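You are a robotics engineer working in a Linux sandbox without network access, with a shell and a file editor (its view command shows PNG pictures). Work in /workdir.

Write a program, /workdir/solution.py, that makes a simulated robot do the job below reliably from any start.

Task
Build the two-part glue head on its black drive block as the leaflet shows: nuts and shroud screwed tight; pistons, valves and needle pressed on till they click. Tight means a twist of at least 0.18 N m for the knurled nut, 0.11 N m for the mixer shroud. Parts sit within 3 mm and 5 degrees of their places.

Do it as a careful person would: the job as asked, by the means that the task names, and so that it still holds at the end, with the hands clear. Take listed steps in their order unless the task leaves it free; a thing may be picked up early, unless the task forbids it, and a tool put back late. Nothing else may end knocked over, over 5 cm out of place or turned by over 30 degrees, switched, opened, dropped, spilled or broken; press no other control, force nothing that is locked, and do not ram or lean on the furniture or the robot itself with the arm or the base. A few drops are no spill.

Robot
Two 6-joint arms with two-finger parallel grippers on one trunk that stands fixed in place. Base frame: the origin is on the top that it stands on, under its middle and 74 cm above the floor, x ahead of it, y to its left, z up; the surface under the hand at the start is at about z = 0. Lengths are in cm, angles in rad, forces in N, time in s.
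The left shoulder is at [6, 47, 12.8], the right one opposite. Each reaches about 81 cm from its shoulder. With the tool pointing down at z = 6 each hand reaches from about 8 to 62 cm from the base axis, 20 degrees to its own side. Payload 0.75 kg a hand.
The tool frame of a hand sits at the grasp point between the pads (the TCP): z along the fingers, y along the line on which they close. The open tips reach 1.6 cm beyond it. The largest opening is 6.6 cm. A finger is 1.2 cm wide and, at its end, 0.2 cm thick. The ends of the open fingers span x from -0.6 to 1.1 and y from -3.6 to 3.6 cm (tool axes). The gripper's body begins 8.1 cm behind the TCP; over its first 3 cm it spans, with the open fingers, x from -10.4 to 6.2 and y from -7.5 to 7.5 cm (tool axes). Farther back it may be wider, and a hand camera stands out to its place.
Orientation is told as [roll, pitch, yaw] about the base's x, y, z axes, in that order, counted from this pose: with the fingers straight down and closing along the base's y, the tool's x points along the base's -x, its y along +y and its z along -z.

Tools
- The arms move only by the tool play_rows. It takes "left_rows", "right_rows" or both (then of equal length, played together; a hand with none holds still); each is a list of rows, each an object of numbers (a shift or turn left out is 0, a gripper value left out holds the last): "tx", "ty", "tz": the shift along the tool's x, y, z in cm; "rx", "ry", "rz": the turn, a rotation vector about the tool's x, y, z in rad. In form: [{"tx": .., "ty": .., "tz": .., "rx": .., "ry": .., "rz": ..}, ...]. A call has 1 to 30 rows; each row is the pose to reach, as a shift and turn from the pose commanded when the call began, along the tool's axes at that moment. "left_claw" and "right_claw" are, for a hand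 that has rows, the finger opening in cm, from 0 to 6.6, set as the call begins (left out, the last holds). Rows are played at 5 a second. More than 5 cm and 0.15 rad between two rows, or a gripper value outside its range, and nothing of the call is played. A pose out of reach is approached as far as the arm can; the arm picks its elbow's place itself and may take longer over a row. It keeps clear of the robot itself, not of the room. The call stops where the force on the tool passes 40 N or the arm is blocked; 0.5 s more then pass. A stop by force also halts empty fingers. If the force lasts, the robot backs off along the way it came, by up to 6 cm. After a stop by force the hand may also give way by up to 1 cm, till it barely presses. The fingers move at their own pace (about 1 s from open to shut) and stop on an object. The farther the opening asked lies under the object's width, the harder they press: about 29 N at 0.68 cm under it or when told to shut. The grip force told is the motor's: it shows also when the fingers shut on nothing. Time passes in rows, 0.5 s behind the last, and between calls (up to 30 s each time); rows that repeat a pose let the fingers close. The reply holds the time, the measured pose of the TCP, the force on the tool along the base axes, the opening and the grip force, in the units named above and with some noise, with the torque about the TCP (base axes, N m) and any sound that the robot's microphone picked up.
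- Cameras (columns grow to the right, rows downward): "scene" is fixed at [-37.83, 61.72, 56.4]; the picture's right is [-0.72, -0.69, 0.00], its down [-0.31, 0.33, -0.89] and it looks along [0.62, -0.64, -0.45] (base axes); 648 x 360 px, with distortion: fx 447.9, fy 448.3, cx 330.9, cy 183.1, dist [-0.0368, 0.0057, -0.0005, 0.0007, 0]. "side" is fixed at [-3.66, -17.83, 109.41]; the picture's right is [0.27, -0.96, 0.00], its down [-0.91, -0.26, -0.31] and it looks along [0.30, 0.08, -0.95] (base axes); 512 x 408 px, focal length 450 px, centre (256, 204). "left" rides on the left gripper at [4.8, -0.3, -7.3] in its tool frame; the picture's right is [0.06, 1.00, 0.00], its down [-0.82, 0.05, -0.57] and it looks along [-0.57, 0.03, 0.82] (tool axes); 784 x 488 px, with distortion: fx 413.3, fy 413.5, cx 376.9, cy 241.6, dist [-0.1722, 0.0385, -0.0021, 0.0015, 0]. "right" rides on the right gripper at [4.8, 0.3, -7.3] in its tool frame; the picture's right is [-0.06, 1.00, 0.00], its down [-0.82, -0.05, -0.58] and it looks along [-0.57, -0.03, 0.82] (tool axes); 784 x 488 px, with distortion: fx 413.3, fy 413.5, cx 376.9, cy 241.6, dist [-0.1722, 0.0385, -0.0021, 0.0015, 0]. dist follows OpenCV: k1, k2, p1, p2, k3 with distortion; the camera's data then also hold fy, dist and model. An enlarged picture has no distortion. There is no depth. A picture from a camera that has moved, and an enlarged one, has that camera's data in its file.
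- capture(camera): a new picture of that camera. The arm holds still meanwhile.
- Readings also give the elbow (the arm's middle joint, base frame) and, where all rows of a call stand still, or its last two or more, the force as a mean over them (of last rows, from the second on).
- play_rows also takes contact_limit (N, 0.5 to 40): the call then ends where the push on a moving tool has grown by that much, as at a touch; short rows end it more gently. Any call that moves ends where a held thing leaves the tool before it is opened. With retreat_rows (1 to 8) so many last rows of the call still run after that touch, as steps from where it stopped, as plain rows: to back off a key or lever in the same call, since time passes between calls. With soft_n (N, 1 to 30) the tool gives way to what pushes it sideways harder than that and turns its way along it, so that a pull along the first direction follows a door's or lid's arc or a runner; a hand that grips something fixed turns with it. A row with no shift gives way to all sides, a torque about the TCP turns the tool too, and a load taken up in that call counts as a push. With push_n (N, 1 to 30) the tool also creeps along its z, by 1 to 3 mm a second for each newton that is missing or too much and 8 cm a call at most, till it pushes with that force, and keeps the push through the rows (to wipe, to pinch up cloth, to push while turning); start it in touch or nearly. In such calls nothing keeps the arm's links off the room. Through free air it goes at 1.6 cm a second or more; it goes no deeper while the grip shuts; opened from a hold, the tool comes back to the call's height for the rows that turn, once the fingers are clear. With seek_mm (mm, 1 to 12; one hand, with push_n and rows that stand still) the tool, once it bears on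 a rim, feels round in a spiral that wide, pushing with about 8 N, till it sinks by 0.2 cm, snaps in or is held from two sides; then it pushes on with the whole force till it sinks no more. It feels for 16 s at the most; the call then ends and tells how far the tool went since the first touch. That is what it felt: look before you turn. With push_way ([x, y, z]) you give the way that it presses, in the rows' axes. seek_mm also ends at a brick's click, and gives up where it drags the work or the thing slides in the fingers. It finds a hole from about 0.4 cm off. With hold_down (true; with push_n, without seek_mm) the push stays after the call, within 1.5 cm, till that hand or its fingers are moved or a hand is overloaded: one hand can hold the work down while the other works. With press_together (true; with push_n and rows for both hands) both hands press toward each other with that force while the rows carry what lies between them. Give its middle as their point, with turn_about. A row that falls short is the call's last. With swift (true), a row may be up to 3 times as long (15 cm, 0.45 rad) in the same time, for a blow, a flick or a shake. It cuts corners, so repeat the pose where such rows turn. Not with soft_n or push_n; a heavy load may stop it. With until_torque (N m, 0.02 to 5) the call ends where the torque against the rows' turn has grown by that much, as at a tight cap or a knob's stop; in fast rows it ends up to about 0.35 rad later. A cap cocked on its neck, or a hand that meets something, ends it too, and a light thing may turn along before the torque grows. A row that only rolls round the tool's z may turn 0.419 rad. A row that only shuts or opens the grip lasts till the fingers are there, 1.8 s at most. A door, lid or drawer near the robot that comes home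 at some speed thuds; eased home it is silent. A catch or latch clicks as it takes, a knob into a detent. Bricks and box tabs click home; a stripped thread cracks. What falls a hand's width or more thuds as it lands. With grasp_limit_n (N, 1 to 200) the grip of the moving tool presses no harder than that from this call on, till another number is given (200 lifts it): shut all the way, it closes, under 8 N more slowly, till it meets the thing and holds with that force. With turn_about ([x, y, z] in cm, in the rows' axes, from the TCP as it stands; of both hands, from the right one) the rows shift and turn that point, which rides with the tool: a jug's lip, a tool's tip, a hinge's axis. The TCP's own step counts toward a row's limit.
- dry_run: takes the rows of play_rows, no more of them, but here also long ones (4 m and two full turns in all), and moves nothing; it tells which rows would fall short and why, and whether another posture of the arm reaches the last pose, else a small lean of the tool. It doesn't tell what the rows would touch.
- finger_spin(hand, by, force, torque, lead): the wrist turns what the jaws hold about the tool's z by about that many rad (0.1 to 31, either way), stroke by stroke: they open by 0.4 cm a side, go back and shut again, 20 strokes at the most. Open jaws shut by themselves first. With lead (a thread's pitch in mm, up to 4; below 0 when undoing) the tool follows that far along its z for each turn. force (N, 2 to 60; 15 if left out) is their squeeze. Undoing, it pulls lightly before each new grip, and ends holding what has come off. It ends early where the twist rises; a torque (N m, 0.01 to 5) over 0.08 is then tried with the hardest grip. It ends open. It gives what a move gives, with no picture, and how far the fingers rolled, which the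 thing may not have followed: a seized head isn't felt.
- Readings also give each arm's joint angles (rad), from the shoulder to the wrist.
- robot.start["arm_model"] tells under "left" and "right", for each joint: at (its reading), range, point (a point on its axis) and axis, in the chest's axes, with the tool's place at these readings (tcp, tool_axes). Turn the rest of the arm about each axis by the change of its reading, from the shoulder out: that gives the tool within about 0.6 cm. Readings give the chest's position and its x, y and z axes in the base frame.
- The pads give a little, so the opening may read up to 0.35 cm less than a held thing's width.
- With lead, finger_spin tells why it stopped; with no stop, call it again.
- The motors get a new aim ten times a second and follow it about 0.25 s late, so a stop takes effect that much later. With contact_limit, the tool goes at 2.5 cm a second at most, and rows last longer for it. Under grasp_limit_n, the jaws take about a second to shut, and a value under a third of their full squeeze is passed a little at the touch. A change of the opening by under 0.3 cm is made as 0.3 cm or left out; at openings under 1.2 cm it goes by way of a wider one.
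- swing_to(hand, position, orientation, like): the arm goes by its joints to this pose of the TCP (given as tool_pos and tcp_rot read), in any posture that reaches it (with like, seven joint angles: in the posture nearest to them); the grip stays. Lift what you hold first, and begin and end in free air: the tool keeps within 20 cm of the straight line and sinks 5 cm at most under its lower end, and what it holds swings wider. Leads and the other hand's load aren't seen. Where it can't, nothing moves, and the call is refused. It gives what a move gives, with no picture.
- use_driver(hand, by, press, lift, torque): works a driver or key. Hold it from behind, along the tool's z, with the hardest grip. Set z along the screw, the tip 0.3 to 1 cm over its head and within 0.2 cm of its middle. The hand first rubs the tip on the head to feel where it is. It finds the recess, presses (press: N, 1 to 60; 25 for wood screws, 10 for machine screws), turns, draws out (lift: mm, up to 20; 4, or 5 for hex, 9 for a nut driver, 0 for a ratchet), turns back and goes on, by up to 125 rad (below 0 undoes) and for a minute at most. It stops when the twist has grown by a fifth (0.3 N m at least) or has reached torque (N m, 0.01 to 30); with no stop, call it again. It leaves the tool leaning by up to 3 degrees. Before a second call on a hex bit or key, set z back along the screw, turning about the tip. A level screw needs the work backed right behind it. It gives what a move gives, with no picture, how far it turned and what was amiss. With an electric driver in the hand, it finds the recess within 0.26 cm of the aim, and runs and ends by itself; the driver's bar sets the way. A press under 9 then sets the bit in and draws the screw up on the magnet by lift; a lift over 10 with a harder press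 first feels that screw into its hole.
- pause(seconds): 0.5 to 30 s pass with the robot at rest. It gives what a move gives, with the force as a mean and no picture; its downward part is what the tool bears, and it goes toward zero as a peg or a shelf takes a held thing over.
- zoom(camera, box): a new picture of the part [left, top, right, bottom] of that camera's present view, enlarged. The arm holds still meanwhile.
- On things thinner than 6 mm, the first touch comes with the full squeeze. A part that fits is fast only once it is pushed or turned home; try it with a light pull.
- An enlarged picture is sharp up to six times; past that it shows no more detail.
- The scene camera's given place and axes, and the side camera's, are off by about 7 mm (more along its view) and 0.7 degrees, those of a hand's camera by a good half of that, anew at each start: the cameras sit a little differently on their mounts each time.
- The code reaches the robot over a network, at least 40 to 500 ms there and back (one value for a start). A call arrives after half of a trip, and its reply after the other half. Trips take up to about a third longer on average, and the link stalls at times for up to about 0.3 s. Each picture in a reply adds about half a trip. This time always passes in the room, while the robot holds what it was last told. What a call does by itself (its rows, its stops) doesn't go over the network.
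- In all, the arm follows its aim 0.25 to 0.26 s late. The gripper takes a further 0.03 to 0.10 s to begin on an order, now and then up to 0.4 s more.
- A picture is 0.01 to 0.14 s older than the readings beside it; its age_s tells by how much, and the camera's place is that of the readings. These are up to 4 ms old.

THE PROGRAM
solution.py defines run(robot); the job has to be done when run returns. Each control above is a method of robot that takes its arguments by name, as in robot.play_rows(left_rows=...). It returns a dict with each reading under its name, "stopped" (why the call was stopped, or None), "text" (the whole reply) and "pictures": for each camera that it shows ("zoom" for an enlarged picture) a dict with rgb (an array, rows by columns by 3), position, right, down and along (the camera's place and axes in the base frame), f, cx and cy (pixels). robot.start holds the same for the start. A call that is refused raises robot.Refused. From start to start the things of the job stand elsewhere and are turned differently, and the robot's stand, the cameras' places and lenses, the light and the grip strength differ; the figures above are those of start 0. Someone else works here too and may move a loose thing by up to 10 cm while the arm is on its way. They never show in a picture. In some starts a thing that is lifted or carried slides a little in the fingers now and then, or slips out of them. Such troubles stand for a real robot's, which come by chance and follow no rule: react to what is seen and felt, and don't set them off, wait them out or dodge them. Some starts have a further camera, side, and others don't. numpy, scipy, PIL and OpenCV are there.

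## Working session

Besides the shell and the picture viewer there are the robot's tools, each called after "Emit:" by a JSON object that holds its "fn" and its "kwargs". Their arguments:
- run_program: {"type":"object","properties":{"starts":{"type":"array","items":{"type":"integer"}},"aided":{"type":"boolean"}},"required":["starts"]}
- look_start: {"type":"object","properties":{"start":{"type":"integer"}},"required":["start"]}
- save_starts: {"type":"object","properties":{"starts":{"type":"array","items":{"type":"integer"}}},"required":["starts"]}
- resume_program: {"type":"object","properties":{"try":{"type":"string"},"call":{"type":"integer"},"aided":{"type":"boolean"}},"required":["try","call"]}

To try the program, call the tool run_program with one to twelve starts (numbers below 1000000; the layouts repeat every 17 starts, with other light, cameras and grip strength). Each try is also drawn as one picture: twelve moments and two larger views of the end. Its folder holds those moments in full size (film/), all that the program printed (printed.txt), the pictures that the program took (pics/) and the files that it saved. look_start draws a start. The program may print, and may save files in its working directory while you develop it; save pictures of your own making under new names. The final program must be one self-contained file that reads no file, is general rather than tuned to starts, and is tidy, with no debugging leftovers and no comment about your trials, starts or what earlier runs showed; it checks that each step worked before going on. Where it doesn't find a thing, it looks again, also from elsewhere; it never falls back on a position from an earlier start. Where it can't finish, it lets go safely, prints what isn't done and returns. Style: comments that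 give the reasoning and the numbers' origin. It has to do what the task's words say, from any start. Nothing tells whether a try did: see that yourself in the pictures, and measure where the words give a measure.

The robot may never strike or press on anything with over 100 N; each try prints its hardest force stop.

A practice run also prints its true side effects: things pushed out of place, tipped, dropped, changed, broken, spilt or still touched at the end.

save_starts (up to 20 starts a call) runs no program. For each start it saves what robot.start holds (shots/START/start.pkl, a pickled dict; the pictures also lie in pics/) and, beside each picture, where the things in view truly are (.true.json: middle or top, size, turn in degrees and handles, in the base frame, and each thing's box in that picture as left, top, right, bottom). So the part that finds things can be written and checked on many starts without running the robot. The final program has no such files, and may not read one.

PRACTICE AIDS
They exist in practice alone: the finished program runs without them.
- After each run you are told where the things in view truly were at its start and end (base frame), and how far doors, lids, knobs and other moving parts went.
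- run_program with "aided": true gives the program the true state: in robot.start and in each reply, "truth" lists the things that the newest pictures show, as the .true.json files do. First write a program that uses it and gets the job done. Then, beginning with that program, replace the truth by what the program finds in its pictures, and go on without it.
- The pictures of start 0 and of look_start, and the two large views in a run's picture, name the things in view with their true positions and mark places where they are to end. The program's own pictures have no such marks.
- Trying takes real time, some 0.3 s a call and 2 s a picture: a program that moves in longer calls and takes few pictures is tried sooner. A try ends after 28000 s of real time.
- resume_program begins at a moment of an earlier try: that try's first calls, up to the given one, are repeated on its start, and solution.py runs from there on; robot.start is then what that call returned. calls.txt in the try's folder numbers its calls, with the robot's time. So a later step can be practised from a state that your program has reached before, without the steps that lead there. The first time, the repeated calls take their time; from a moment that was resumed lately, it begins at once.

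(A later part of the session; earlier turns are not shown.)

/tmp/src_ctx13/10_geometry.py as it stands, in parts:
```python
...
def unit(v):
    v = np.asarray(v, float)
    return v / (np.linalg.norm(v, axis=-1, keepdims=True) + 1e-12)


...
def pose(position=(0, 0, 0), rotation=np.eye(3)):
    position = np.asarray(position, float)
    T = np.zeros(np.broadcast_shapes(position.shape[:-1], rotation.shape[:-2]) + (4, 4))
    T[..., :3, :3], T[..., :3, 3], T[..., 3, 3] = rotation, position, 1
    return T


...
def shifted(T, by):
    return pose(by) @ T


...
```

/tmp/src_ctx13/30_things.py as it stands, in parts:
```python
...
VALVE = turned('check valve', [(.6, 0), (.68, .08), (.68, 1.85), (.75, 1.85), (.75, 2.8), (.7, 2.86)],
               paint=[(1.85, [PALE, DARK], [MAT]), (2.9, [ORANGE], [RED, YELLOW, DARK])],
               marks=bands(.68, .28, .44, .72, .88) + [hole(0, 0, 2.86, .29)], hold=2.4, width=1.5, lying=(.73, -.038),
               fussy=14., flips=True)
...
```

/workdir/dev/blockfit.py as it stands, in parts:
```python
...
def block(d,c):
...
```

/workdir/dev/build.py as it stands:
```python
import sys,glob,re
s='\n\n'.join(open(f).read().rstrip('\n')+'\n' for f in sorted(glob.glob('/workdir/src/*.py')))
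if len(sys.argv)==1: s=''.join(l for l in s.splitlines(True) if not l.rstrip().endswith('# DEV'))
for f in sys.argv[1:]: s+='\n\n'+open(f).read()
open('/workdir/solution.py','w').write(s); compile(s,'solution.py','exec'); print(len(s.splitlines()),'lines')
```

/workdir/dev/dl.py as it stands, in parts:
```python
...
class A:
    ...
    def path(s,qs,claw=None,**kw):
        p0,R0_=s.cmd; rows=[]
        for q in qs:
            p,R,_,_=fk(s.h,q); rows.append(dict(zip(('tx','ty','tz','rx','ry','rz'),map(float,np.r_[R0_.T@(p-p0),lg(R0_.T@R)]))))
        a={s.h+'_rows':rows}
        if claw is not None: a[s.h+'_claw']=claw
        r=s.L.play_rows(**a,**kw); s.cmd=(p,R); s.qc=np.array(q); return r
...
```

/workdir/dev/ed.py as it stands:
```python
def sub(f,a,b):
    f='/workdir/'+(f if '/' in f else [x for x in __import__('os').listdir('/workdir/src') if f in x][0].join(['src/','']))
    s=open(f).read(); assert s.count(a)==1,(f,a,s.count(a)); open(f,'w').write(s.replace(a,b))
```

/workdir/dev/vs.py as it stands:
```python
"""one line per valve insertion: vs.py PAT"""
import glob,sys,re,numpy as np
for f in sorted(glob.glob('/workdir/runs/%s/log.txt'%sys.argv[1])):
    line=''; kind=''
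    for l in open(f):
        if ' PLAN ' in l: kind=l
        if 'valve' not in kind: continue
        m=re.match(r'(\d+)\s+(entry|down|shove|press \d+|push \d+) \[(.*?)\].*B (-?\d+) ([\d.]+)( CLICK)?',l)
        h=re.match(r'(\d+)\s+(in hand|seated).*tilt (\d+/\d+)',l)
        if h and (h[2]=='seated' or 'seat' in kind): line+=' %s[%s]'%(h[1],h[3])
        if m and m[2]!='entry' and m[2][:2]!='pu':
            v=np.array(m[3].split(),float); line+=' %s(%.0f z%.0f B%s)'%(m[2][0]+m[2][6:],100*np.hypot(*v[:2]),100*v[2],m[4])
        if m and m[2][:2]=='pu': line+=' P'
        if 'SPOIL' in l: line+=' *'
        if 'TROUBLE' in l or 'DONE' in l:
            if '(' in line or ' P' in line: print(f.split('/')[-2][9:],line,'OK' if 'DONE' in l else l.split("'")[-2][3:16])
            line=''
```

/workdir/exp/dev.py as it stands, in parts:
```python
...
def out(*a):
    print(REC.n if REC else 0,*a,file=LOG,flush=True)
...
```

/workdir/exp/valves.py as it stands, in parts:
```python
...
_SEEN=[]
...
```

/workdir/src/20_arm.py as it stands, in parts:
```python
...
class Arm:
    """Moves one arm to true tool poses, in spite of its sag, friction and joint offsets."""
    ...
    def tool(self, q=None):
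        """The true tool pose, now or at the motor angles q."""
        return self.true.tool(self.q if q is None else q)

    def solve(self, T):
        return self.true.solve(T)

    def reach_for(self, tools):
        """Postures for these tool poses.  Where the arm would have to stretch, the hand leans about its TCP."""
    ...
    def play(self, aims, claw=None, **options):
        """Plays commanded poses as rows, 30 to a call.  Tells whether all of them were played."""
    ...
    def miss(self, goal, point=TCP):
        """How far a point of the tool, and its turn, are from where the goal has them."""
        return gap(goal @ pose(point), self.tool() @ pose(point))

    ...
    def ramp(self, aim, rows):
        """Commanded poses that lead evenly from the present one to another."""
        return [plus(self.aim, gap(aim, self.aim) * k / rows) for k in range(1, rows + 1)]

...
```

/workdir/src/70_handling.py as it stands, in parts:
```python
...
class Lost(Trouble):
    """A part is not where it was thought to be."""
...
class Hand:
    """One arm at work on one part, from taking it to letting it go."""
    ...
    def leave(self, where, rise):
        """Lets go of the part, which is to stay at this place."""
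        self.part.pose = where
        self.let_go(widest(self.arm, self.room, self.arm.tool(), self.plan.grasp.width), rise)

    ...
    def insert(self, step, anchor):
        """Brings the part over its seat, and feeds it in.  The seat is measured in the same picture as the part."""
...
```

Emit:
{"fn": "run_program", "kwargs": {"starts": [93,98,30,22,73,63,70,45,4,46,97,14], "aided": true}}

```text
start 93: the program ran to its end; ended at 626 s after 355 calls; force stops 0; side effects: none; picture: runs/043_start93/film.png
truly, at the start (base frame, cm): resin barrel middle [8.0, 22.5, 2.5], turned 108.0 degrees; hardener barrel middle [41.8, -33.3, 2.5], turned -11.0 degrees; manifold middle [29.3, 12.9, 3.0], turned -76.0 degrees; mixer tube middle [27.0, -37.4, 3.4], turned -107.0 degrees; large piston middle [20.2, 31.1, 0.9], turned 106.0 degrees; small piston middle [23.2, -17.7, 0.9], turned -170.0 degrees; knurled nut middle [3.9, 7.4, 1.1], turned 32.0 degrees; check valve middle [39.1, 12.0, 0.7], turned -170.0 degrees; knurled nut middle [14.9, -6.1, 1.1], turned -142.0 degrees; check valve middle [39.2, -2.3, 0.7], turned -111.0 degrees; mixer shroud middle [40.0, 3.0, 1.4], turned -165.0 degrees; dosing needle middle [5.8, -8.1, 0.6], turned 16.0 degrees; peg board middle [35.0, -24.5, 0.9], turned -90.0 degrees; leaflet middle [56.8, 4.0, 13.3], turned -86.0 degrees; push fitting middle [60.8, -44.8, 1.8], turned -85.0 degrees; push fitting middle [57.1, -50.3, 1.8], turned -89.0 degrees
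truly, at the end (base frame, cm): resin barrel middle [8.0, 22.5, 2.5], turned 108.0 degrees; hardener barrel middle [41.8, -33.3, 2.5], turned -11.0 degrees; manifold middle [24.5, -3.0, 10.9], turned -90.0 degrees; mixer tube middle [27.0, -37.4, 3.4], turned -107.0 degrees; large piston middle [20.2, 31.1, 0.9], turned 106.0 degrees; small piston middle [23.2, -17.7, 0.9], turned -170.0 degrees; knurled nut middle [24.5, 3.4, 11.5], turned -15.0 degrees; check valve middle [24.5, -0.1, 10.7], turned -93.0 degrees; knurled nut middle [24.5, -9.4, 11.5], turned 119.0 degrees; check valve middle [24.5, -5.9, 10.7], turned 19.0 degrees; mixer shroud middle [40.0, 3.0, 1.4], turned -165.0 degrees; dosing needle middle [5.8, -8.1, 0.6], turned 16.0 degrees; peg board middle [35.0, -24.5, 0.9], turned -90.0 degrees; push fitting middle [57.1, -45.3, 1.8], turned -94.0 degrees; push fitting middle [57.1, -50.3, 1.8], turned -89.0 degrees; push fitting middle [57.1, -55.4, 1.8], turned -92.0 degrees
done 5 calls 355 cpu 65 280:it leans in its hole

start 98: the program ran to its end; ended at 734 s after 363 calls; force stops 0; side effects: none; picture: runs/043_start98/film.png
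truly, at the start (base frame, cm): resin barrel middle [35.0, 8.5, 2.5], turned -143.0 degrees; hardener barrel middle [26.3, -18.5, 2.5], turned -72.0 degrees; manifold middle [29.3, 36.3, 3.0], turned 86.0 degrees; mixer tube middle [14.3, -16.2, 3.4], turned -161.0 degrees; large piston middle [44.7, 20.9, 0.9], turned -40.0 degrees; small piston middle [7.9, -28.5, 0.9], turned 98.0 degrees; knurled nut middle [8.3, 20.6, 1.1], turned 169.0 degrees; check valve middle [22.5, 8.2, 0.7], turned 43.0 degrees; knurled nut middle [34.8, -6.2, 1.1], turned 26.0 degrees; check valve middle [9.2, -14.9, 0.7], turned -68.0 degrees; mixer shroud middle [19.4, -36.3, 1.4], turned -85.0 degrees; dosing needle middle [39.4, -0.7, 0.6], turned 95.0 degrees; peg board middle [35.0, -24.5, 0.9], turned -90.0 degrees; leaflet middle [56.2, -8.7, 13.3], turned -96.0 degrees
truly, at the end (base frame, cm): resin barrel middle [35.0, 8.5, 2.5], turned -143.0 degrees; hardener barrel middle [26.3, -18.5, 2.5], turned -72.0 degrees; manifold middle [24.5, -3.0, 10.9], turned -90.0 degrees; mixer tube middle [14.3, -16.2, 3.4], turned -161.0 degrees; small piston middle [7.9, -28.5, 0.9], turned 98.0 degrees; knurled nut middle [24.5, 3.4, 11.5], turned 170.0 degrees; check valve middle [24.5, -0.1, 10.7], turned -98.0 degrees; knurled nut middle [24.5, -9.4, 11.5], turned 1.0 degrees; check valve middle [24.5, -5.9, 10.7], turned 67.0 degrees; mixer shroud middle [19.4, -36.3, 1.4], turned -85.0 degrees; dosing needle middle [39.4, -0.7, 0.6], turned 95.0 degrees; peg board middle [35.0, -24.5, 0.9], turned -90.0 degrees; push fitting middle [57.1, -45.3, 1.8], turned -94.0 degrees; push fitting middle [57.1, -50.3, 1.8], turned -89.0 degrees; push fitting middle [57.1, -55.4, 1.8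], turned -92.0 degrees; spare fitting bin middle [59.0, -50.0, 3.5], turned -88.0 degrees
done 5 calls 363 cpu 65

start 30: the program ran to its end; ended at 752 s after 434 calls; force stops 0; side effects: none; picture: runs/043_start30/film.png
truly, at the start (base frame, cm): resin barrel middle [35.0, 8.5, 2.5], turned -143.0 degrees; hardener barrel middle [26.3, -18.5, 2.5], turned -72.0 degrees; manifold middle [29.3, 36.3, 3.0], turned 86.0 degrees; mixer tube middle [14.3, -16.2, 3.4], turned -161.0 degrees; large piston middle [44.7, 20.9, 0.9], turned -40.0 degrees; small piston middle [7.9, -28.5, 0.9], turned 98.0 degrees; knurled nut middle [8.3, 20.6, 1.1], turned 169.0 degrees; check valve middle [22.5, 8.2, 0.7], turned 43.0 degrees; knurled nut middle [34.8, -6.2, 1.1], turned 26.0 degrees; check valve middle [9.2, -14.9, 0.7], turned -68.0 degrees; mixer shroud middle [19.4, -36.3, 1.4], turned -85.0 degrees; dosing needle middle [39.4, -0.7, 0.6], turned 95.0 degrees; peg board middle [35.0, -24.5, 0.9], turned -90.0 degrees; leaflet middle [56.2, -8.7, 13.3], turned -96.0 degrees
truly, at the end (base frame, cm): resin barrel middle [35.0, 8.5, 2.5], turned -143.0 degrees; hardener barrel middle [26.3, -18.5, 2.5], turned -72.0 degrees; manifold middle [24.5, -3.0, 10.9], turned -90.0 degrees; mixer tube middle [14.3, -16.2, 3.4], turned -161.0 degrees; large piston middle [44.7, 20.9, 0.9], turned -40.0 degrees; small piston middle [7.9, -28.5, 0.9], turned 98.0 degrees; knurled nut middle [24.5, 3.4, 11.5], turned 169.0 degrees; check valve middle [24.5, -0.1, 10.7], turned -94.0 degrees; knurled nut middle [24.5, -9.4, 11.5], turned 17.0 degrees; check valve middle [24.5, -5.9, 10.7], turned -23.0 degrees; mixer shroud middle [19.4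, -36.3, 1.4], turned -85.0 degrees; dosing needle middle [39.4, -0.7, 0.6], turned 95.0 degrees; peg board middle [35.0, -24.5, 0.9], turned -90.0 degrees; push fitting middle [57.1, -45.3, 1.8], turned -94.0 degrees; push fitting middle [57.1, -50.3, 1.8], turned -89.0 degrees; spare fitting bin middle [59.0, -50.0, 3.5], turned -88.0 degrees
done 5 calls 434 cpu 83 71:it is not where it was|120:it did not go in|133:it did not go home|337:it leans in its hole

start 22: the program ran to its end; ended at 698 s after 359 calls; force stops 0; side effects: none; picture: runs/043_start22/film.png
truly, at the start (base frame, cm): resin barrel middle [5.9, 21.3, 2.5], turned 38.0 degrees; hardener barrel middle [12.2, -18.4, 2.5], turned 14.0 degrees; manifold middle [26.8, 34.4, 3.0], turned -75.0 degrees; mixer tube middle [34.5, 27.4, 3.4], turned 147.0 degrees; large piston middle [15.5, 8.2, 0.9], turned -49.0 degrees; small piston middle [33.5, -7.2, 0.9], turned -23.0 degrees; knurled nut middle [32.7, 21.8, 1.1], turned 138.0 degrees; check valve middle [13.5, 1.0, 0.7], turned -47.0 degrees; knurled nut middle [33.2, -19.4, 1.1], turned -28.0 degrees; check valve middle [18.2, -5.7, 0.7], turned 118.0 degrees; mixer shroud middle [30.9, -28.2, 1.4], turned 23.0 degrees; dosing needle middle [35.1, 10.5, 0.6], turned 42.0 degrees; parts box middle [61.7, 48.4, 2.3], turned -87.0 degrees; parts box middle [62.1, 59.8, 2.3], turned -90.0 degrees; push fitting middle [57.1, -45.4, 1.8], turned -92.0 degrees; push fitting middle [57.1, -40.3, 1.8], turned -89.0 degrees
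truly, at the end (base frame, cm): resin barrel middle [5.9, 21.3, 2.5], turned 38.0 degrees; hardener barrel middle [12.2, -18.4, 2.5], turned 14.0 degrees; manifold middle [24.5, 7.0, 10.9], turned -90.0 degrees; mixer tube middle [34.5, 27.4, 3.4], turned 147.0 degrees; large piston middle [15.5, 8.2, 0.9], turned -49.0 degrees; small piston middle [33.5, -7.2, 0.9], turned -23.0 degrees; knurled nut middle [24.5, 13.4, 11.5], turned 91.0 degrees; check valve middle [24.4, 9.9, 10.7], turned -92.0 degrees; knurled nut middle [24.5, 0.6, 11.5], turned -31.0 degrees; check valve middle [24.5, 4.1, 10.6], turned 87.0 degrees; mixer shroud middle [30.9, -28.2, 1.4], turned 23.0 degrees; dosing needle middle [35.1, 10.5, 0.6], turned 42.0 degrees; push fitting middle [57.1, -40.3, 1.8], turned -89.0 degrees; push fitting middle [57.1, -45.4, 1.8], turned -92.0 degrees; peg board middle [26.2, -17.1, 0.9], turned -92.0 degrees; push fitting middle [57.1, -35.3, 1.8], turned -94.0 degrees
done 5 calls 359 cpu 65

start 73: the program ran to its end; ended at 693 s after 376 calls; force stops 0; side effects: none; picture: runs/043_start73/film.png
truly, at the start (base frame, cm): resin barrel middle [5.9, 21.3, 2.5], turned 38.0 degrees; hardener barrel middle [12.2, -18.4, 2.5], turned 14.0 degrees; manifold middle [26.8, 34.4, 3.0], turned -75.0 degrees; mixer tube middle [34.5, 27.4, 3.4], turned 147.0 degrees; large piston middle [15.5, 8.2, 0.9], turned -49.0 degrees; small piston middle [33.5, -7.2, 0.9], turned -23.0 degrees; knurled nut middle [32.7, 21.8, 1.1], turned 138.0 degrees; check valve middle [13.5, 1.0, 0.7], turned -47.0 degrees; knurled nut middle [33.2, -19.4, 1.1], turned -28.0 degrees; check valve middle [18.2, -5.7, 0.7], turned 118.0 degrees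; mixer shroud middle [30.9, -28.2, 1.4], turned 23.0 degrees; dosing needle middle [35.1, 10.5, 0.6], turned 42.0 degrees; push fitting middle [57.1, -45.4, 1.8], turned -92.0 degrees; push fitting middle [57.1, -40.3, 1.8], turned -89.0 degrees; push fitting middle [57.1, -35.3, 1.8], turned -94.0 degrees; spare fitting bin middle [59.0, -40.0, 3.5], turned -88.0 degrees
truly, at the end (base frame, cm): resin barrel middle [5.9, 21.3, 2.5], turned 38.0 degrees; hardener barrel middle [12.2, -18.4, 2.5], turned 14.0 degrees; manifold middle [24.5, 7.0, 10.9], turned -90.0 degrees; mixer tube middle [34.5, 27.4, 3.4], turned 147.0 degrees; large piston middle [15.5, 8.2, 0.9], turned -49.0 degrees; small piston middle [33.5, -7.2, 0.9], turned -23.0 degrees; knurled nut middle [24.5, 13.4, 11.5], turned 75.0 degrees; check valve middle [24.5, 10.0, 10.7], turned -143.0 degrees; knurled nut middle [24.5, 0.6, 11.5], turned -27.0 degrees; check valve middle [24.5, 4.1, 10.7], turned 93.0 degrees; mixer shroud middle [30.9, -28.2, 1.4], turned 23.0 degrees; dosing needle middle [35.1, 10.5, 0.6], turned 42.0 degrees; push fitting middle [57.1, -40.3, 1.8], turned -89.0 degrees; peg board middle [26.2, -17.1, 0.9], turned -92.0 degrees; push fitting middle [57.1, -45.4, 1.8], turned -92.0 degrees; push fitting middle [57.1, -35.3, 1.8], turned -94.0 degrees
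done 5 calls 376 cpu 74 254:it slipped out of the finger

start 63: the program ran to its end; ended at 787 s after 380 calls; force stops 0; side effects: none; picture: runs/043_start63/film.png
truly, at the start (base frame, cm): resin barrel middle [33.2, 22.5, 2.5], turned -103.0 degrees; hardener barrel middle [0.1, -22.1, 2.5], turned 147.0 degrees; manifold middle [24.5, 27.6, 3.0], turned -98.0 degrees; mixer tube middle [35.5, 5.6, 3.4], turned 52.0 degrees; large piston middle [35.4, 15.2, 0.9], turned 18.0 degrees; small piston middle [10.5, -8.8, 0.9], turned -90.0 degrees; knurled nut middle [14.9, 17.5, 1.1], turned 117.0 degrees; check valve middle [31.7, -6.2, 0.7], turned -122.0 degrees; knurled nut middle [7.6, -13.3, 1.1], turned -65.0 degrees; check valve middle [11.8, -22.9, 0.7], turned -151.0 degrees; mixer shroud middle [22.1, -35.3, 1.4], turned -85.0 degrees; dosing needle middle [16.3, -15.3, 0.6], turned -31.0 degrees; leaflet middle [50.0, 14.3, 13.3], turned -89.0 degrees; peg board middle [30.0, -19.5, 0.9], turned -90.0 degrees; parts box middle [56.7, 43.3, 2.3], turned -87.0 degrees; push fitting middle [52.1, -40.3, 1.8], turned -94.0 degrees
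truly, at the end (base frame, cm): resin barrel middle [33.2, 22.5, 2.5], turned -103.0 degrees; hardener barrel middle [0.1, -22.1, 2.5], turned 147.0 degrees; manifold middle [19.5, 2.0, 10.9], turned -90.0 degrees; mixer tube middle [35.5, 5.6, 3.4], turned 52.0 degrees; large piston middle [35.4, 15.2, 0.9], turned 18.0 degrees; small piston middle [10.5, -8.8, 0.9], turned -90.0 degrees; knurled nut middle [19.5, 8.4, 11.5], turned 21.0 degrees; check valve middle [19.5, 4.9, 10.7], turned -5.0 degrees; knurled nut middle [19.5, -4.4, 11.5], turned -75.0 degrees; check valve middle [19.5, -0.9, 10.7], turned 76.0 degrees; mixer shroud middle [22.1, -35.3, 1.4], turned -85.0 degrees; dosing needle middle [16.3, -15.3, 0.6], turned -31.0 degrees; push fitting middle [52.1, -40.3, 1.8], turned -94.0 degrees; push fitting middle [52.1, -45.3, 1.8], turned -89.0 degrees; push fitting middle [52.1, -50.4, 1.8], turned -92.0 degrees; spare fitting bin middle [54.0, -45.0, 3.5], turned -88.0 degrees
done 5 calls 380 cpu 68 252:it leans in its hole|336:it did not click|352:it did not click

start 70: the program ran to its end; ended at 668 s after 348 calls; force stops 1, the hardest at 40 N; side effects: none; picture: runs/043_start70/film.png
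truly, at the start (base frame, cm): resin barrel middle [22.4, 39.5, 2.5], turned -178.0 degrees; hardener barrel middle [23.4, -16.4, 2.5], turned 121.0 degrees; manifold middle [29.1, 19.8, 3.0], turned -92.0 degrees; mixer tube middle [13.0, -18.7, 3.4], turned -12.0 degrees; large piston middle [12.3, 36.8, 0.9], turned -11.0 degrees; small piston middle [14.4, 23.5, 0.9], turned -82.0 degrees; knurled nut middle [0.4, 26.7, 1.1], turned 15.0 degrees; check valve middle [23.3, -24.5, 0.7], turned 109.0 degrees; knurled nut middle [6.0, -31.6, 1.1], turned 118.0 degrees; check valve middle [13.6, 8.4, 0.7], turned -157.0 degrees; mixer shroud middle [26.7, 0.4, 1.4], turned 71.0 degrees; dosing needle middle [33.0, -2.0, 0.6], turned -102.0 degrees; parts box middle [56.7, 43.4, 2.3], turned -87.0 degrees; parts box middle [57.1, 54.8, 2.3], turned -90.0 degrees; push fitting middle [52.1, -45.3, 1.8], turned -89.0 degrees; push fitting middle [52.1, -50.4, 1.8], turned -92.0 degrees
truly, at the end (base frame, cm): resin barrel middle [22.4, 39.5, 2.5], turned -178.0 degrees; hardener barrel middle [23.4, -16.4, 2.5], turned 121.0 degrees; manifold middle [19.5, 2.0, 10.9], turned -90.0 degrees; mixer tube middle [13.0, -18.7, 3.4], turned -12.0 degrees; large piston middle [12.3, 36.8, 0.9], turned -11.0 degrees; small piston middle [14.4, 23.5, 0.9], turned -82.0 degrees; knurled nut middle [19.5, 8.4, 11.5], turned -34.0 degrees; check valve middle [19.5, -0.9, 10.7], turned 58.0 degrees; knurled nut middle [19.5, -4.4, 11.5], turned 90.0 degrees; check valve middle [19.5, 4.9, 10.7], turned -51.0 degrees; mixer shroud middle [26.7, 0.4, 1.4], turned 71.0 degrees; dosing needle middle [33.0, -2.0, 0.6], turned -102.0 degrees; push fitting middle [52.1, -40.3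, 1.8], turned -94.0 degrees; push fitting middle [52.1, -45.3, 1.8], turned -89.0 degrees; push fitting middle [52.1, -50.4, 1.8], turned -92.0 degrees; spare fitting bin middle [54.0, -45.0, 3.5], turned -88.0 degrees
done 5 calls 348 cpu 62 95:it slipped out of the finger

start 45: the program ran to its end; ended at 746 s after 390 calls; force stops 0; side effects: none; picture: runs/043_start45/film.png
truly, at the start (base frame, cm): resin barrel middle [28.1, 11.3, 2.5], turned -82.0 degrees; hardener barrel middle [29.6, -35.8, 2.5], turned -70.0 degrees; manifold middle [17.4, 29.8, 3.0], turned 147.0 degrees; mixer tube middle [36.3, -16.2, 4.2], turned 81.0 degrees; large piston middle [11.8, 19.8, 0.9], turned 21.0 degrees; small piston middle [32.2, 6.5, 0.9], turned 9.0 degrees; knurled nut middle [9.8, -8.2, 1.1], turned 39.0 degrees; check valve middle [12.8, 8.5, 0.7], turned -34.0 degrees; knurled nut middle [18.9, -45.4, 1.1], turned 92.0 degrees; check valve middle [21.6, -20.0, 0.7], turned -89.0 degrees; mixer shroud middle [23.0, -16.6, 1.4], turned -97.0 degrees; dosing needle middle [14.7, -25.6, 0.6], turned 32.0 degrees; push fitting middle [52.1, -45.3, 1.8], turned -94.0 degrees; leaflet middle [50.3, -8.9, 13.3], turned -91.0 degrees; push fitting middle [52.1, -50.3, 1.8], turned -89.0 degrees; push fitting middle [55.8, -44.8, 1.8], turned -85.0 degrees
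truly, at the end (base frame, cm): resin barrel middle [28.1, 11.3, 2.5], turned -82.0 degrees; hardener barrel middle [29.6, -35.8, 2.5], turned -70.0 degrees; manifold middle [19.5, -3.0, 10.9], turned -90.0 degrees; mixer tube middle [36.3, -16.2, 4.2], turned 81.0 degrees; large piston middle [11.8, 19.8, 0.9], turned 21.0 degrees; small piston middle [32.2, 6.5, 0.9], turned 9.0 degrees; knurled nut middle [19.5, 3.4, 11.5], turned 75.0 degrees; check valve middle [19.5, -0.1, 10.7], turned 126.0 degrees; knurled nut middle [19.5, -9.4, 11.5], turned 174.0 degrees; check valve middle [19.5, -5.9, 10.7], turned 94.0 degrees; mixer shroud middle [23.0, -16.6, 1.4], turned -97.0 degrees; dosing needle middle [14.7, -25.6, 0.6], turned 32.0 degrees; push fitting middle [52.1, -45.3, 1.8], turned -94.0 degrees; push fitting middle [52.1, -50.3, 1.8], turned -89.0 degrees; push fitting middle [52.1, -55.4, 1.8], turned -92.0 degrees; spare fitting bin middle [54.0, -50.0, 3.5], turned -88.0 degrees
done 5 calls 390 cpu 82 155:it is not where it was|283:it leans in its hole

start 4: the program ran to its end; ended at 790 s after 411 calls; force stops 0; side effects: none; picture: runs/043_start4/film.png
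truly, at the start (base frame, cm): resin barrel middle [14.7, 23.2, 2.5], turned -98.0 degrees; hardener barrel middle [35.7, -9.9, 2.5], turned -3.0 degrees; manifold middle [36.4, 20.8, 3.0], turned 93.0 degrees; mixer tube middle [13.2, -3.6, 3.4], turned -24.0 degrees; large piston middle [15.8, -10.7, 0.9], turned -21.0 degrees; small piston middle [36.9, 4.9, 0.9], turned -120.0 degrees; knurled nut middle [23.9, 21.2, 1.1], turned 89.0 degrees; check valve middle [32.2, -4.3, 0.7], turned 101.0 degrees; knurled nut middle [5.3, -13.4, 1.1], turned 160.0 degrees; check valve middle [44.8, -30.6, 0.7], turned 162.0 degrees; mixer shroud middle [27.5, -37.4, 1.4], turned 2.0 degrees; dosing needle middle [39.5, -31.5, 0.6], turned -131.0 degrees; peg board middle [35.0, -24.5, 0.9], turned -90.0 degrees; leaflet middle [53.7, -2.7, 13.3], turned -85.0 degrees
truly, at the end (base frame, cm): resin barrel middle [14.7, 23.2, 2.5], turned -98.0 degrees; hardener barrel middle [35.7, -9.9, 2.5], turned -3.0 degrees; manifold middle [24.5, -3.0, 10.9], turned -90.0 degrees; mixer tube middle [13.2, -3.6, 3.4], turned -24.0 degrees; large piston middle [15.8, -10.7, 0.9], turned -21.0 degrees; small piston middle [36.9, 4.9, 0.9], turned -120.0 degrees; knurled nut middle [24.5, 3.4, 11.5], turned 41.0 degrees; check valve middle [24.5, -0.1, 10.7], turned 58.0 degrees; knurled nut middle [24.5, -9.4, 11.5], turned -178.0 degrees; check valve middle [24.5, -5.9, 10.7], turned 51.0 degrees; mixer shroud middle [27.5, -37.4, 1.4], turned 2.0 degrees; dosing needle middle [39.5, -31.5, 0.6], turned -131.0 degrees; peg board middle [35.0, -24.5, 0.9], turned -90.0 degrees; push fitting middle [57.1, -45.3, 1.8], turned -94.0 degrees; push fitting middle [57.1, -50.3, 1.8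], turned -89.0 degrees; push fitting middle [57.1, -55.4, 1.8], turned -92.0 degrees
done 5 calls 411 cpu 74 67:it is not where it was|310:it leans in its hole

start 46: the program ran to its end; ended at 649 s after 333 calls; force stops 0; side effects: none; picture: runs/043_start46/film.png
truly, at the start (base frame, cm): resin barrel middle [33.2, 22.5, 2.5], turned -103.0 degrees; hardener barrel middle [0.1, -22.1, 2.5], turned 147.0 degrees; manifold middle [24.5, 27.6, 3.0], turned -98.0 degrees; mixer tube middle [35.5, 5.6, 3.4], turned 52.0 degrees; large piston middle [35.4, 15.2, 0.9], turned 18.0 degrees; small piston middle [10.5, -8.8, 0.9], turned -90.0 degrees; knurled nut middle [14.9, 17.5, 1.1], turned 117.0 degrees; check valve middle [31.7, -6.2, 0.7], turned -122.0 degrees; knurled nut middle [7.6, -13.3, 1.1], turned -65.0 degrees; check valve middle [11.8, -22.9, 0.7], turned -151.0 degrees; mixer shroud middle [22.1, -35.3, 1.4], turned -85.0 degrees; dosing needle middle [16.3, -15.3, 0.6], turned -31.0 degrees; leaflet middle [50.0, 14.3, 13.3], turned -89.0 degrees; peg board middle [30.0, -19.5, 0.9], turned -90.0 degrees; parts box middle [56.7, 43.3, 2.3], turned -87.0 degrees
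truly, at the end (base frame, cm): resin barrel middle [33.2, 22.5, 2.5], turned -103.0 degrees; hardener barrel middle [0.1, -22.1, 2.5], turned 147.0 degrees; manifold middle [19.5, 2.0, 10.9], turned -90.0 degrees; mixer tube middle [35.5, 5.6, 3.4], turned 52.0 degrees; large piston middle [35.4, 15.2, 0.9], turned 18.0 degrees; small piston middle [10.5, -8.8, 0.9], turned -90.0 degrees; knurled nut middle [19.5, 8.4, 11.5], turned 33.0 degrees; check valve middle [19.5, 4.9, 10.7], turned 16.0 degrees; knurled nut middle [19.5, -4.4, 11.5], turned -131.0 degrees; check valve middle [19.5, -0.9, 10.7], turned 69.0 degrees; mixer shroud middle [22.1, -35.3, 1.4], turned -85.0 degrees; dosing needle middle [16.3, -15.3, 0.6], turned -31.0 degrees; push fitting middle [52.1, -40.3, 1.8], turned -94.0 degrees; push fitting middle [52.1, -45.3, 1.8], turned -89.0 degrees; push fitting middle [52.1, -50.4, 1.8], turned -92.0 degrees; spare fitting bin middle [54.0, -45.0, 3.5], turned -88.0 degrees
done 5 calls 333 cpu 86 171:it slipped out of the finger

start 97: the program ran to its end; ended at 743 s after 390 calls; force stops 0; side effects: none; picture: runs/043_start97/film.png
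truly, at the start (base frame, cm): resin barrel middle [33.2, 22.5, 2.5], turned -103.0 degrees; hardener barrel middle [0.1, -22.1, 2.5], turned 147.0 degrees; manifold middle [24.5, 27.6, 3.0], turned -98.0 degrees; mixer tube middle [35.5, 5.6, 3.4], turned 52.0 degrees; large piston middle [35.4, 15.2, 0.9], turned 18.0 degrees; small piston middle [10.5, -8.8, 0.9], turned -90.0 degrees; knurled nut middle [14.9, 17.5, 1.1], turned 117.0 degrees; check valve middle [31.7, -6.2, 0.7], turned -122.0 degrees; knurled nut middle [7.6, -13.3, 1.1], turned -65.0 degrees; check valve middle [11.8, -22.9, 0.7], turned -151.0 degrees; mixer shroud middle [22.1, -35.3, 1.4], turned -85.0 degrees; dosing needle middle [16.3, -15.3, 0.6], turned -31.0 degrees; leaflet middle [50.0, 14.3, 13.3], turned -89.0 degrees; peg board middle [30.0, -19.5, 0.9], turned -90.0 degrees; parts box middle [56.7, 43.3, 2.3], turned -87.0 degrees; parts box middle [57.1, 54.8, 2.3], turned -90.0 degrees
truly, at the end (base frame, cm): resin barrel middle [33.2, 22.5, 2.5], turned -103.0 degrees; hardener barrel middle [0.1, -22.1, 2.5], turned 147.0 degrees; manifold middle [19.5, 2.0, 10.9], turned -90.0 degrees; mixer tube middle [35.5, 5.6, 3.4], turned 52.0 degrees; large piston middle [35.4, 15.2, 0.9], turned 18.0 degrees; small piston middle [10.5, -8.8, 0.9], turned -90.0 degrees; knurled nut middle [19.5, 8.4, 11.5], turned 33.0 degrees; check valve middle [19.5, 4.9, 10.7], turned -133.0 degrees; knurled nut middle [19.5, -4.4, 11.5], turned -73.0 degrees; check valve middle [19.5, -0.9, 10.6], turned 69.0 degrees; mixer shroud middle [22.1, -35.3, 1.4], turned -85.0 degrees; dosing needle middle [16.3, -15.3, 0.6], turned -31.0 degrees; push fitting middle [52.1, -40.3, 1.8],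 turned -94.0 degrees; push fitting middle [52.1, -45.3, 1.8], turned -89.0 degrees; push fitting middle [52.1, -50.4, 1.8], turned -92.0 degrees; peg board middle [30.0, -19.5, 0.9], turned -90.0 degrees
done 5 calls 390 cpu 61 112:it did not go home|301:it leans in its hole|372:it did not click

start 14: the program ran to its end; ended at 650 s after 354 calls; force stops 0; side effects: none; picture: runs/043_start14/film.png
truly, at the start (base frame, cm): resin barrel middle [1.4, 13.4, 2.5], turned 157.0 degrees; hardener barrel middle [0.6, -20.3, 2.5], turned 143.0 degrees; manifold middle [23.8, 0.1, 3.0], turned 133.0 degrees; mixer tube middle [28.9, -14.0, 3.4], turned -21.0 degrees; large piston middle [9.3, 27.9, 0.9], turned -46.0 degrees; small piston middle [5.2, 5.8, 0.9], turned -114.0 degrees; knurled nut middle [19.9, 18.4, 1.1], turned 147.0 degrees; check valve middle [2.8, -30.9, 0.7], turned 124.0 degrees; knurled nut middle [40.5, -37.4, 1.1], turned 87.0 degrees; check valve middle [32.3, -31.3, 0.7], turned -84.0 degrees; mixer shroud middle [20.8, -17.6, 1.4], turned -77.0 degrees; dosing needle middle [6.0, -7.0, 0.6], turned -30.0 degrees; leaflet middle [45.4, 2.6, 13.3], turned -98.0 degrees; peg board middle [25.0, -29.5, 0.9], turned -90.0 degrees; parts box middle [51.7, 33.3, 2.3], turned -87.0 degrees
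truly, at the end (base frame, cm): resin barrel middle [1.4, 13.4, 2.5], turned 157.0 degrees; hardener barrel middle [0.6, -20.3, 2.5], turned 143.0 degrees; manifold middle [14.5, -8.0, 10.9], turned -90.0 degrees; mixer tube middle [28.9, -14.0, 3.4], turned -21.0 degrees; large piston middle [9.3, 27.9, 0.9], turned -46.0 degrees; small piston middle [5.2, 5.8, 0.9], turned -114.0 degrees; knurled nut middle [14.5, -1.6, 11.5], turned 168.0 degrees; check valve middle [14.5, -5.2, 10.7], turned 89.0 degrees; knurled nut middle [14.5, -14.4, 11.5], turned -25.0 degrees; check valve middle [14.5, -11.0, 10.7], turned 43.0 degrees; mixer shroud middle [20.8, -17.6, 1.4], turned -77.0 degrees; dosing needle middle [6.0, -7.0, 0.6], turned -30.0 degrees; peg board middle [25.0, -29.5, 0.9], turned -90.0 degrees; parts box middle [52.1, 44.8, 2.3], turned -90.0 degrees; push fitting middle [47.1, -55.3, 1.8], turned -89.0 degrees; push fitting middle [50.8, -49.8, 1.8], turned -85.0 degrees
done 5 calls 354 cpu 67
```

```bash
cd /workdir; python3 dev/vs.py '043_*' | cut -c1-170; grep -n -B8 -A6 "stopped" runs/043_start70/log.txt | cut -c1-150; sed -n '/^11[0-9] /,/^14[0-9] /p' runs/043_start30/log.txt | cut -c1-140 | head -30
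```

```text
14  282[1/1] d(8 z75 B1) * p9(4 z58 B2) p12(5 z46 B8) p15(8 z4 B7) OK
14  325[0/1] d(9 z74 B3) * p9(13 z55 B1) p12(15 z55 B7) p15(16 z53 B14) p18(19 z31 B18) 340[4/4] P P P P P P OK
22  273[0/0] d(8 z77 B6) * p9(8 z39 B8) p12(11 z27 B16) 287[3/3] P P P P P OK
22  330[1/0] d(4 z52 B6) * p9(12 z27 B9) p12(19 z9 B13) p15(29 z-32 B15) 347[2/3] P P P P P OK
30  327[1/1] d(6 z93 B-9) * s(22 z74 B5) leans in its 
30  341[7/8] d(13 z93 B-4) s(11 z57 B8) p9(11 z43 B11) p12(11 z1 B10) OK
30  404[0/1] d(2 z52 B4) * p9(9 z40 B7) p12(9 z38 B11) p15(11 z36 B13) p18(17 z20 B16) 421[3/3] P P P P P OK
4  301[1/1] d(1 z99 B-8) * s(14 z64 B2) p9(17 z51 B6) leans in its 
4  314[4/5] d(2 z107 B-4) s(1 z55 B8) p9(1 z41 B13) p12(3 z1 B11) OK
4  371[0/0] d(7 z101 B-5) * s(25 z60 B0) p9(26 z58 B6) p12(28 z59 B10) p15(29 z57 B13) p18(34 z40 B19) 394[2/6] P P P P P P OK
45  273[1/1] d(4 z99 B4) * s(13 z62 B3) p9(17 z44 B8) leans in its 
45  287[4/5] d(1 z94 B-7) s(1 z75 B4) p9(1 z49 B7) p12(1 z33 B13) p15(1 z-4 B13) OK
45  355[0/0] d(4 z65 B3) * p9(18 z43 B4) p12(18 z41 B10) p15(23 z35 B17) 373[3/4] P P P P P P P OK
46  260[0/0] d(13 z86 B5) * p9(14 z58 B7) p12(14 z10 B9) OK
46  304[1/0] d(4 z80 B3) * p9(13 z44 B2) p12(15 z43 B8) p15(15 z40 B12) p18(22 z33 B17) 323[2/4] P P P OK
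63  245[0/0] d(4 z86 B-8) * p9(20 z66 B6) leans in its 
63  256[10/10] d(7 z103 B-8) s(5 z70 B2) p9(5 z50 B7) p12(4 z42 B11) p15(5 z-0 B10) OK
63  302[0/0] d(9 z97 B-8) * s(19 z63 B2) p9(21 z61 B4) p12(21 z58 B10) p15(23 z57 B14) p18(35 z34 B15) 323[4/6] P P P P P did not click
63  338[2/4] P P P P P P did not click
63  364[3/4] d(8 z94 B-2) s(8 z52 B7) p9(8 z43 B10) p12(4 z3 B10) OK
70  263[1/1] d(4 z81 B5) * p9(11 z52 B8) p12(15 z42 B15) 279[2/4] P P P P P OK
70  318[0/0] d(4 z104 B-5) * s(23 z65 B1) p9(26 z63 B6) p12(26 z62 B12) p15(29 z61 B15) 337[2/6] P P OK
73  286[0/0] d(14 z71 B0) * p9(7 z40 B3) p12(7 z36 B13) p15(9 z34 B14) p18(9 z21 B20) 301[2/4] P P P P P P P P OK
73  346[0/0] d(3 z106 B-6) * s(23 z56 B3) p9(25 z54 B8) p12(26 z51 B14) p15(42 z5 B16) 364[2/5] P P P OK
93  271[1/1] d(5 z95 B-8) * s(22 z73 B4) leans in its 
93  284[9/10] d(7 z88 B-6) p9(5 z44 B9) p12(6 z-4 B11) OK
93  324[1/1] d(7 z89 B-5) * p9(14 z49 B6) p12(15 z45 B14) p15(28 z1 B16) 344[3/5] P P P P OK
97  293[1/0] d(11 z87 B-2) * p9(27 z64 B3) leans in its 
97  305[7/8] d(7 z94 B-1) s(10 z59 B4) p9(10 z46 B8) p12(9 z36 B14) p15(10 z-2 B16) OK
97  347[0/0] d(6 z100 B-8) * s(35 z69 B2) p9(35 z67 B7) p12(41 z68 B14) p15(45 z55 B15) 365[3/10] P P did not click
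97  374[3/3] P P P P OK
98  261[1/1] d(14 z91 B-7) * s(8 z58 B5) p9(7 z50 B9) p12(8 z46 B13) p15(14 z29 B15) 274[4/5] P P P P P OK
98  332[0/0] d(4 z71 B4) * p9(13 z40 B3) p12(15 z39 B10) p15(17 z33 B16) 348[3/3] P P P P P P OK
39-81     entry [ 0.02 -0.18  3.21] [-0.2 -0. ] B -2 3.96 
40-82     down [-0.03 -0.05  2.53] [-0.1  0. ] B -3 3.96 
41-83     down [-0.04 -0.05  0.08] [-0.2 -0. ] B -3 3.96 
42-87   seated q 0.36 a 188 [ 0.02 -0.   -0.02] [ 0.  -0.1 -0. ] err [ 0.02 -0.   -0.09] tilt 0/0 c 0.91
43-87 DONE manifold 176.8
44-87 PLAN knurled nut [ 0.33 26.84  1.03] left lean 35  cost 2.0 (0.8 0.7) seat
45-89   before q 0.87 a 37 [ 0.   -0.02 -0.03] [-0. -0. -0.] err [ 0.06 -0.19 -0.1 ] tilt 0/0 
46-93   gripped 2.46 [-0.12  0.04  0.09] B 1
47:94    ! stopped in row 2 (left hand): the held thing left the tool; the commanded pose is now the measured one
48-95 TROUBLE Lost('it slipped out of the fingers')
49-95 find knurled nut 
50-97 find knurled nut [ 0.4 27.1] z1.0 c0.84 q0.94 s1.36; [ 0.09 27.34] z0.5 c0.82 q0.54 s0.95
51-99 find knurled nut [ 0.4  27.09] z1.0 c0.91 q0.93 s1.39; [ 0.09 27.32] z0.6 c0.91 q0.54 s1.00
52-99 PLAN knurled nut [ 0.4  27.09  1.03] left lean 35  cost 2.4 (0.9 1.0) seat
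53-101   before q 0.86 a 37 [-0.02  0.02 -0.04] [-0. -0. -0.] err [ 0.01 -0.2  -0.11] tilt 0/0 
--
143-327     down [-0.03  0.02  1.04] [ 0.3 -0. ] B -5 1.38 
144-327 SPOIL [-0.14 -0.48 -0.  ]
145-328     shove [-0.12 -0.2   0.65] [0.3 0. ] B 1 1.38 
146-329     press 9 [-0.13 -0.22  0.63] [ 0.5 -0. ] B 6 1.38 
147-330     press 12 [-0.13 -0.23  0.62] [ 0.5 -0. ] B 12 1.38 
148-331     press 15 [-0.13 -0.26  0.61] [0.2 0.1] B 15 1.38 
149-337   seated q 0.37 a 38 [-0.01 -0.07 -0.34] [ 0.  -2.2  0. ] err [-0.06  0.13 -0.64] tilt 2/6 c 0.82
150-344     push 7 [-0.07  0.18  0.12] [0.3 0.2] B 22 0.0 
151:345    ! heard: snap stopped in row 3 (left hand): the force on the tool passed its limit at 40 N (the readings are from after the 
152-345     push 10 [ 0.27  0.23 -0.25] [ 0.9 -0.1] B -1 0.03 CLICK
153-347 DONE check valve 663.0
117     entry [ 0.08 -0.28  1.16] [ 2.5 -3.5] B -1 2.44 
118     entry [ 0.05 -0.27  0.97] [ 2.8 -3.2] B 1 2.44 
119     down [-0.08 -0.09  0.98] [-0.4 -0.2] B -6 2.44 
120     shove [-0.11  0.02  0.97] [-0.1 -0.1] B 11 2.44 
120 TROUBLE Trouble('it did not go in')
124   in hand q 0.73 a 38 [-0.01  0.    0.01] [-0.   0.2 -0. ] err [ 0.07 -0.06 -0.16] tilt 0/0 
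124   anchor q 0.68 a 90 [-0.07  0.   -0.13] [-0.1  0.2  0. ]  
129     entry [-0.01 -0.01  1.17] [0.4 0.2] B 0 2.44 
130     entry [-0.01 -0.01  1.14] [0.4 0.2] B 1 2.44 
131     down [ 0.09 -0.15  0.95] [-0.8 -0.5] B -6 2.44 
132     shove [ 0.09 -0.16  0.94] [-0.8 -0.5] B 11 2.44 
133     press 7 [ 0.09 -0.16  0.94] [-0.7 -0.5] B 10 2.44 
133 TROUBLE Trouble('it did not go home')
137   in hand q 0.72 a 38 [ 0. -0.  0.] [0.  0.2 0. ] err [-0.   -0.02 -0.15] tilt 0/0 
137   anchor q 0.67 a 91 [-0.06 -0.04 -0.11] [-0.   0.2  0.1]  
145     entry [-0.21 -0.12  1.21] [-0.5  0.1] B -8 2.44 
```

```bash
cd /workdir && sed -n 100,131p src/10_geometry.py && sed -n 50,124p src/35_room.py
```

```text
        R = R @ about(2, self.mirror * q[3]) @ about(1, q[4]) @ about(2, self.mirror * q[5])
        return elbow, wrist, pose(wrist + R[..., 2] * HAND, R)

    def tool(self, q):
        return self.links(q)[2]

    def solve(self, T):
        """Joint angles for a tool pose; NaN where it is beyond the stretched arm."""
        T = inverse(self.shoulder) @ T
        upper, fore, bend = np.linalg.norm(self.upper), self.fore, np.arctan2(self.upper[0], self.upper[2])
        x, y, z = np.moveaxis(T[..., :3, 3] - T[..., :3, 2] * HAND, -1, 0)
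        waist, out = np.arctan2(y, x), np.hypot(x, y)
        span = np.hypot(out, z)
        with np.errstate(invalid='ignore'):
            lift = np.arctan2(out, z) - bend - np.arccos((upper ** 2 + span ** 2 - fore ** 2) / (2 * upper * span))
            elbow = np.pi + bend - np.arccos((upper ** 2 + fore ** 2 - span ** 2) / (2 * upper * fore))
        M = np.swapaxes(about(2, waist) @ about(1, lift + elbow), -1, -2) @ T[..., :3, :3]
        return np.stack([self.mirror * waist, lift, elbow,
                         self.mirror * np.arctan2(M[..., 1, 2], M[..., 0, 2]),
                         np.arccos(np.clip(M[..., 2, 2], -1, 1)),
                         self.mirror * np.arctan2(M[..., 2, 1], -M[..., 2, 0])], -1) - self.offsets

    def jacobian(self, q):
        """Shift of the TCP and turn of the tool, in base axes, for each joint."""
        T, moved = self.tool(q), self.tool(q + 1e-5 * np.eye(6))
        return np.c_[moved[:, :3, 3] - T[:3, 3], turn_of(moved @ inverse(T))].T / 1e-5


def joint_room(q):
    """How far a posture is from the nearest joint limit; negative outside or out of reach."""
    return np.nan_to_num(np.minimum(q - JOINT_LOW, JOINT_HIGH - q).min(-1), nan=-1.)
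            near = np.flatnonzero(np.abs(flat[:, 2] - centre[2]) < reach)
            near = near[np.abs(flat[near, 1] - centre[1]) < reach]
            out = np.abs(carry(to_local, flat[near])) - half
            side = np.hypot(np.maximum(out[:, 0], 0), np.maximum(out[:, 1], 0)) - r - margin
            side += np.minimum(out[:, :2].max(1), 0)
            away = np.hypot(np.maximum(side, 0), np.maximum(out[:, 2], 0)) + np.minimum(np.maximum(side, out[:, 2]), 0)
            nearest[near] = np.minimum(nearest[near], away)
        return nearest.reshape(points.shape[:-1])

    def clearance(self, arm, postures, opening, load=None):
        """For each posture, the least room round hand, forearm and the balls of a load; 3 at most."""
        points, radii = arm_balls(arm, postures, opening, load)
        # The robot judges by its own model of the arm how near the hand is to a stand.
        told = points + (arm.chain.tool(postures) - arm.tool(postures))[..., None, :3, 3]
        room = np.min([self.distance(points, 7.), ROUND_STANDS.distance(told, 7.), points[..., 2]], axis=0)
        return np.minimum((room - radii).min(1), 3)

    def route(self, arm, goal, opening, load=None):
        """A joint path from where the arm stands to the goal, by way of a lazily checked road map."""
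        ends = np.array([arm.q, goal])
        random = np.random.default_rng(0)

        def lowest(postures):
            points, radii = arm_balls(arm, postures, opening, load)
            return (points[..., 2] - radii).min(1)

        at_ends, tight, low = arm.tool(ends), self.clearance(arm, ends, opening, load), lowest(ends)

        def passable(a, b):
            q = np.linspace(a, b, 3 + int(np.abs(b - a) @ JOINT_LEVERS / 1.2))
            # The arm cuts corners by up to 2 cm at speed; only near the ends may there be less room.
            from_ends = arm.tool(q)[:, None, :3, 3] - at_ends[:, :3, 3]
            height = np.minimum(low - 1.5 + np.linalg.norm(from_ends[..., :2], axis=2), CRUISING_HEIGHT).min(1)
            room = np.minimum(tight - .25 + .2 * np.linalg.norm(from_ends, axis=2), 2.2).min(1)
            return (lowest(q) > height).all() and (self.clearance(arm, q, opening, load) > room).all()

        if passable(*ends):
            return [goal]
        above = arm.reach_for([shifted(T, Z * up) for T in at_ends for up in (2, 5, 9, 14)])
        nodes = np.r_[ends, above[joint_room(above) > -.06]]
        blocked, checked = {(0, 1)}, set()
        for spread in (0, .15, .3, .5):
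            if spread:
                near = nodes[random.integers(min(len(nodes), 10), size=(2, 70))]
                more = near[0] + random.random((70, 1)) ** 2 * (near[1] - near[0]) + random.normal(0, spread, (70, 6))
                more = np.clip(more - [0, spread, 0, 0, 0, 0], JOINT_LOW, JOINT_HIGH)
                nodes = np.r_[nodes, more[self.clearance(arm, more, opening, load) > 2.4][:25]]
            length = np.linalg.norm((nodes[:, None] - nodes) * JOINT_LEVERS, axis=2) + 4
            for _ in range(150):
                for i, j in blocked:
                    length[i, j] = length[j, i] = 0
                before = dijkstra(length, indices=1, return_predecessors=True)[1]
                path = [0]
                while before[path[-1]] >= 0:
                    path.append(before[path[-1]])
                if path[-1] != 1:
                    break
                for leg in zip(path, path[1:]):
                    if leg not in checked and not passable(*nodes[list(leg)]):
                        blocked.add(leg)
                        break
                    checked.add(leg)
                else:
                    return list(nodes[path[1:]])
        raise Trouble('no free way for the arm')


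ROUND_STANDS = Room([Thing(KEEP_OUT, pose(place), .45) for place in STANDS])


def way_up(tool, rise):
    """The tool poses by which a hand leaves a part: straight up, or back along its fingers under a keep-out zone."""
    if np.linalg.norm((tool[..., None, :3, 3] - STANDS)[..., :2], axis=-1).min(initial=99) > 16:
        return [shifted(tool, Z * rise)]
    return [shifted(tool, 1.3 * Z), shifted(tool, 1.3 * Z) @ pose(-Z * rise)]
```

```bash
cd /workdir && cat > /tmp/e.py <<'E'
import sys; sys.path.insert(0,'/workdir/dev')
from ed import sub
sub('20_arm','self.solve(shifted(goal, -Z * miss[2])), point)','self.reach_for([shifted(goal, -Z * miss[2])])[0], point)')
E
python3 /tmp/e.py; cat > exp/cock.py <<'E'
# experiment: one valve is tipped over in the mouth of its pocket and left there
_insert=Hand.insert; _press=Arm.press; _HAND=[None]; _SEEN=[]
def _ins(self,step,anchor):
    n=int(os.getcwd().split('start')[-1])
    if self.part.kind is VALVE and self.part not in _SEEN:
        _SEEN.append(self.part)
        if len(_SEEN)==1+n%2: _HAND[0]=self
    try: return _insert(self,step,anchor)
    finally: _HAND[0]=None
def _pr(self,force,goal,point,rows=3):
    hand,_HAND[0]=_HAND[0],None
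    if not hand: return _press(self,force,goal,point,rows)
    d=self.tool()[:3,0]*[1,1,0]; d=unit(d)*np.sign(d[1]*(hand.plan.goal[1,3]-JOB.cell.block.pose[1,3]))
    self.play(self.ramp(shifted(self.aim,d*1.7-.75*Z),5)); out('COCK',d,-self.miss(goal,point)[:3])
    hand.leave(shifted(hand.plan.goal,.4*Z),hand.plan.rise)
Hand.insert=_ins; Arm.press=_pr
def _pr2(self,force,goal,point,rows=3):
    hand=_HAND[0]; _pr(self,force,goal,point,rows)
    if hand: raise Lost('cocked')
Arm.press=_pr2
E
python3 dev/build.py exp/dev.py exp/cock.py && python3 -c "import solution"
```

```text
2257 lines
```

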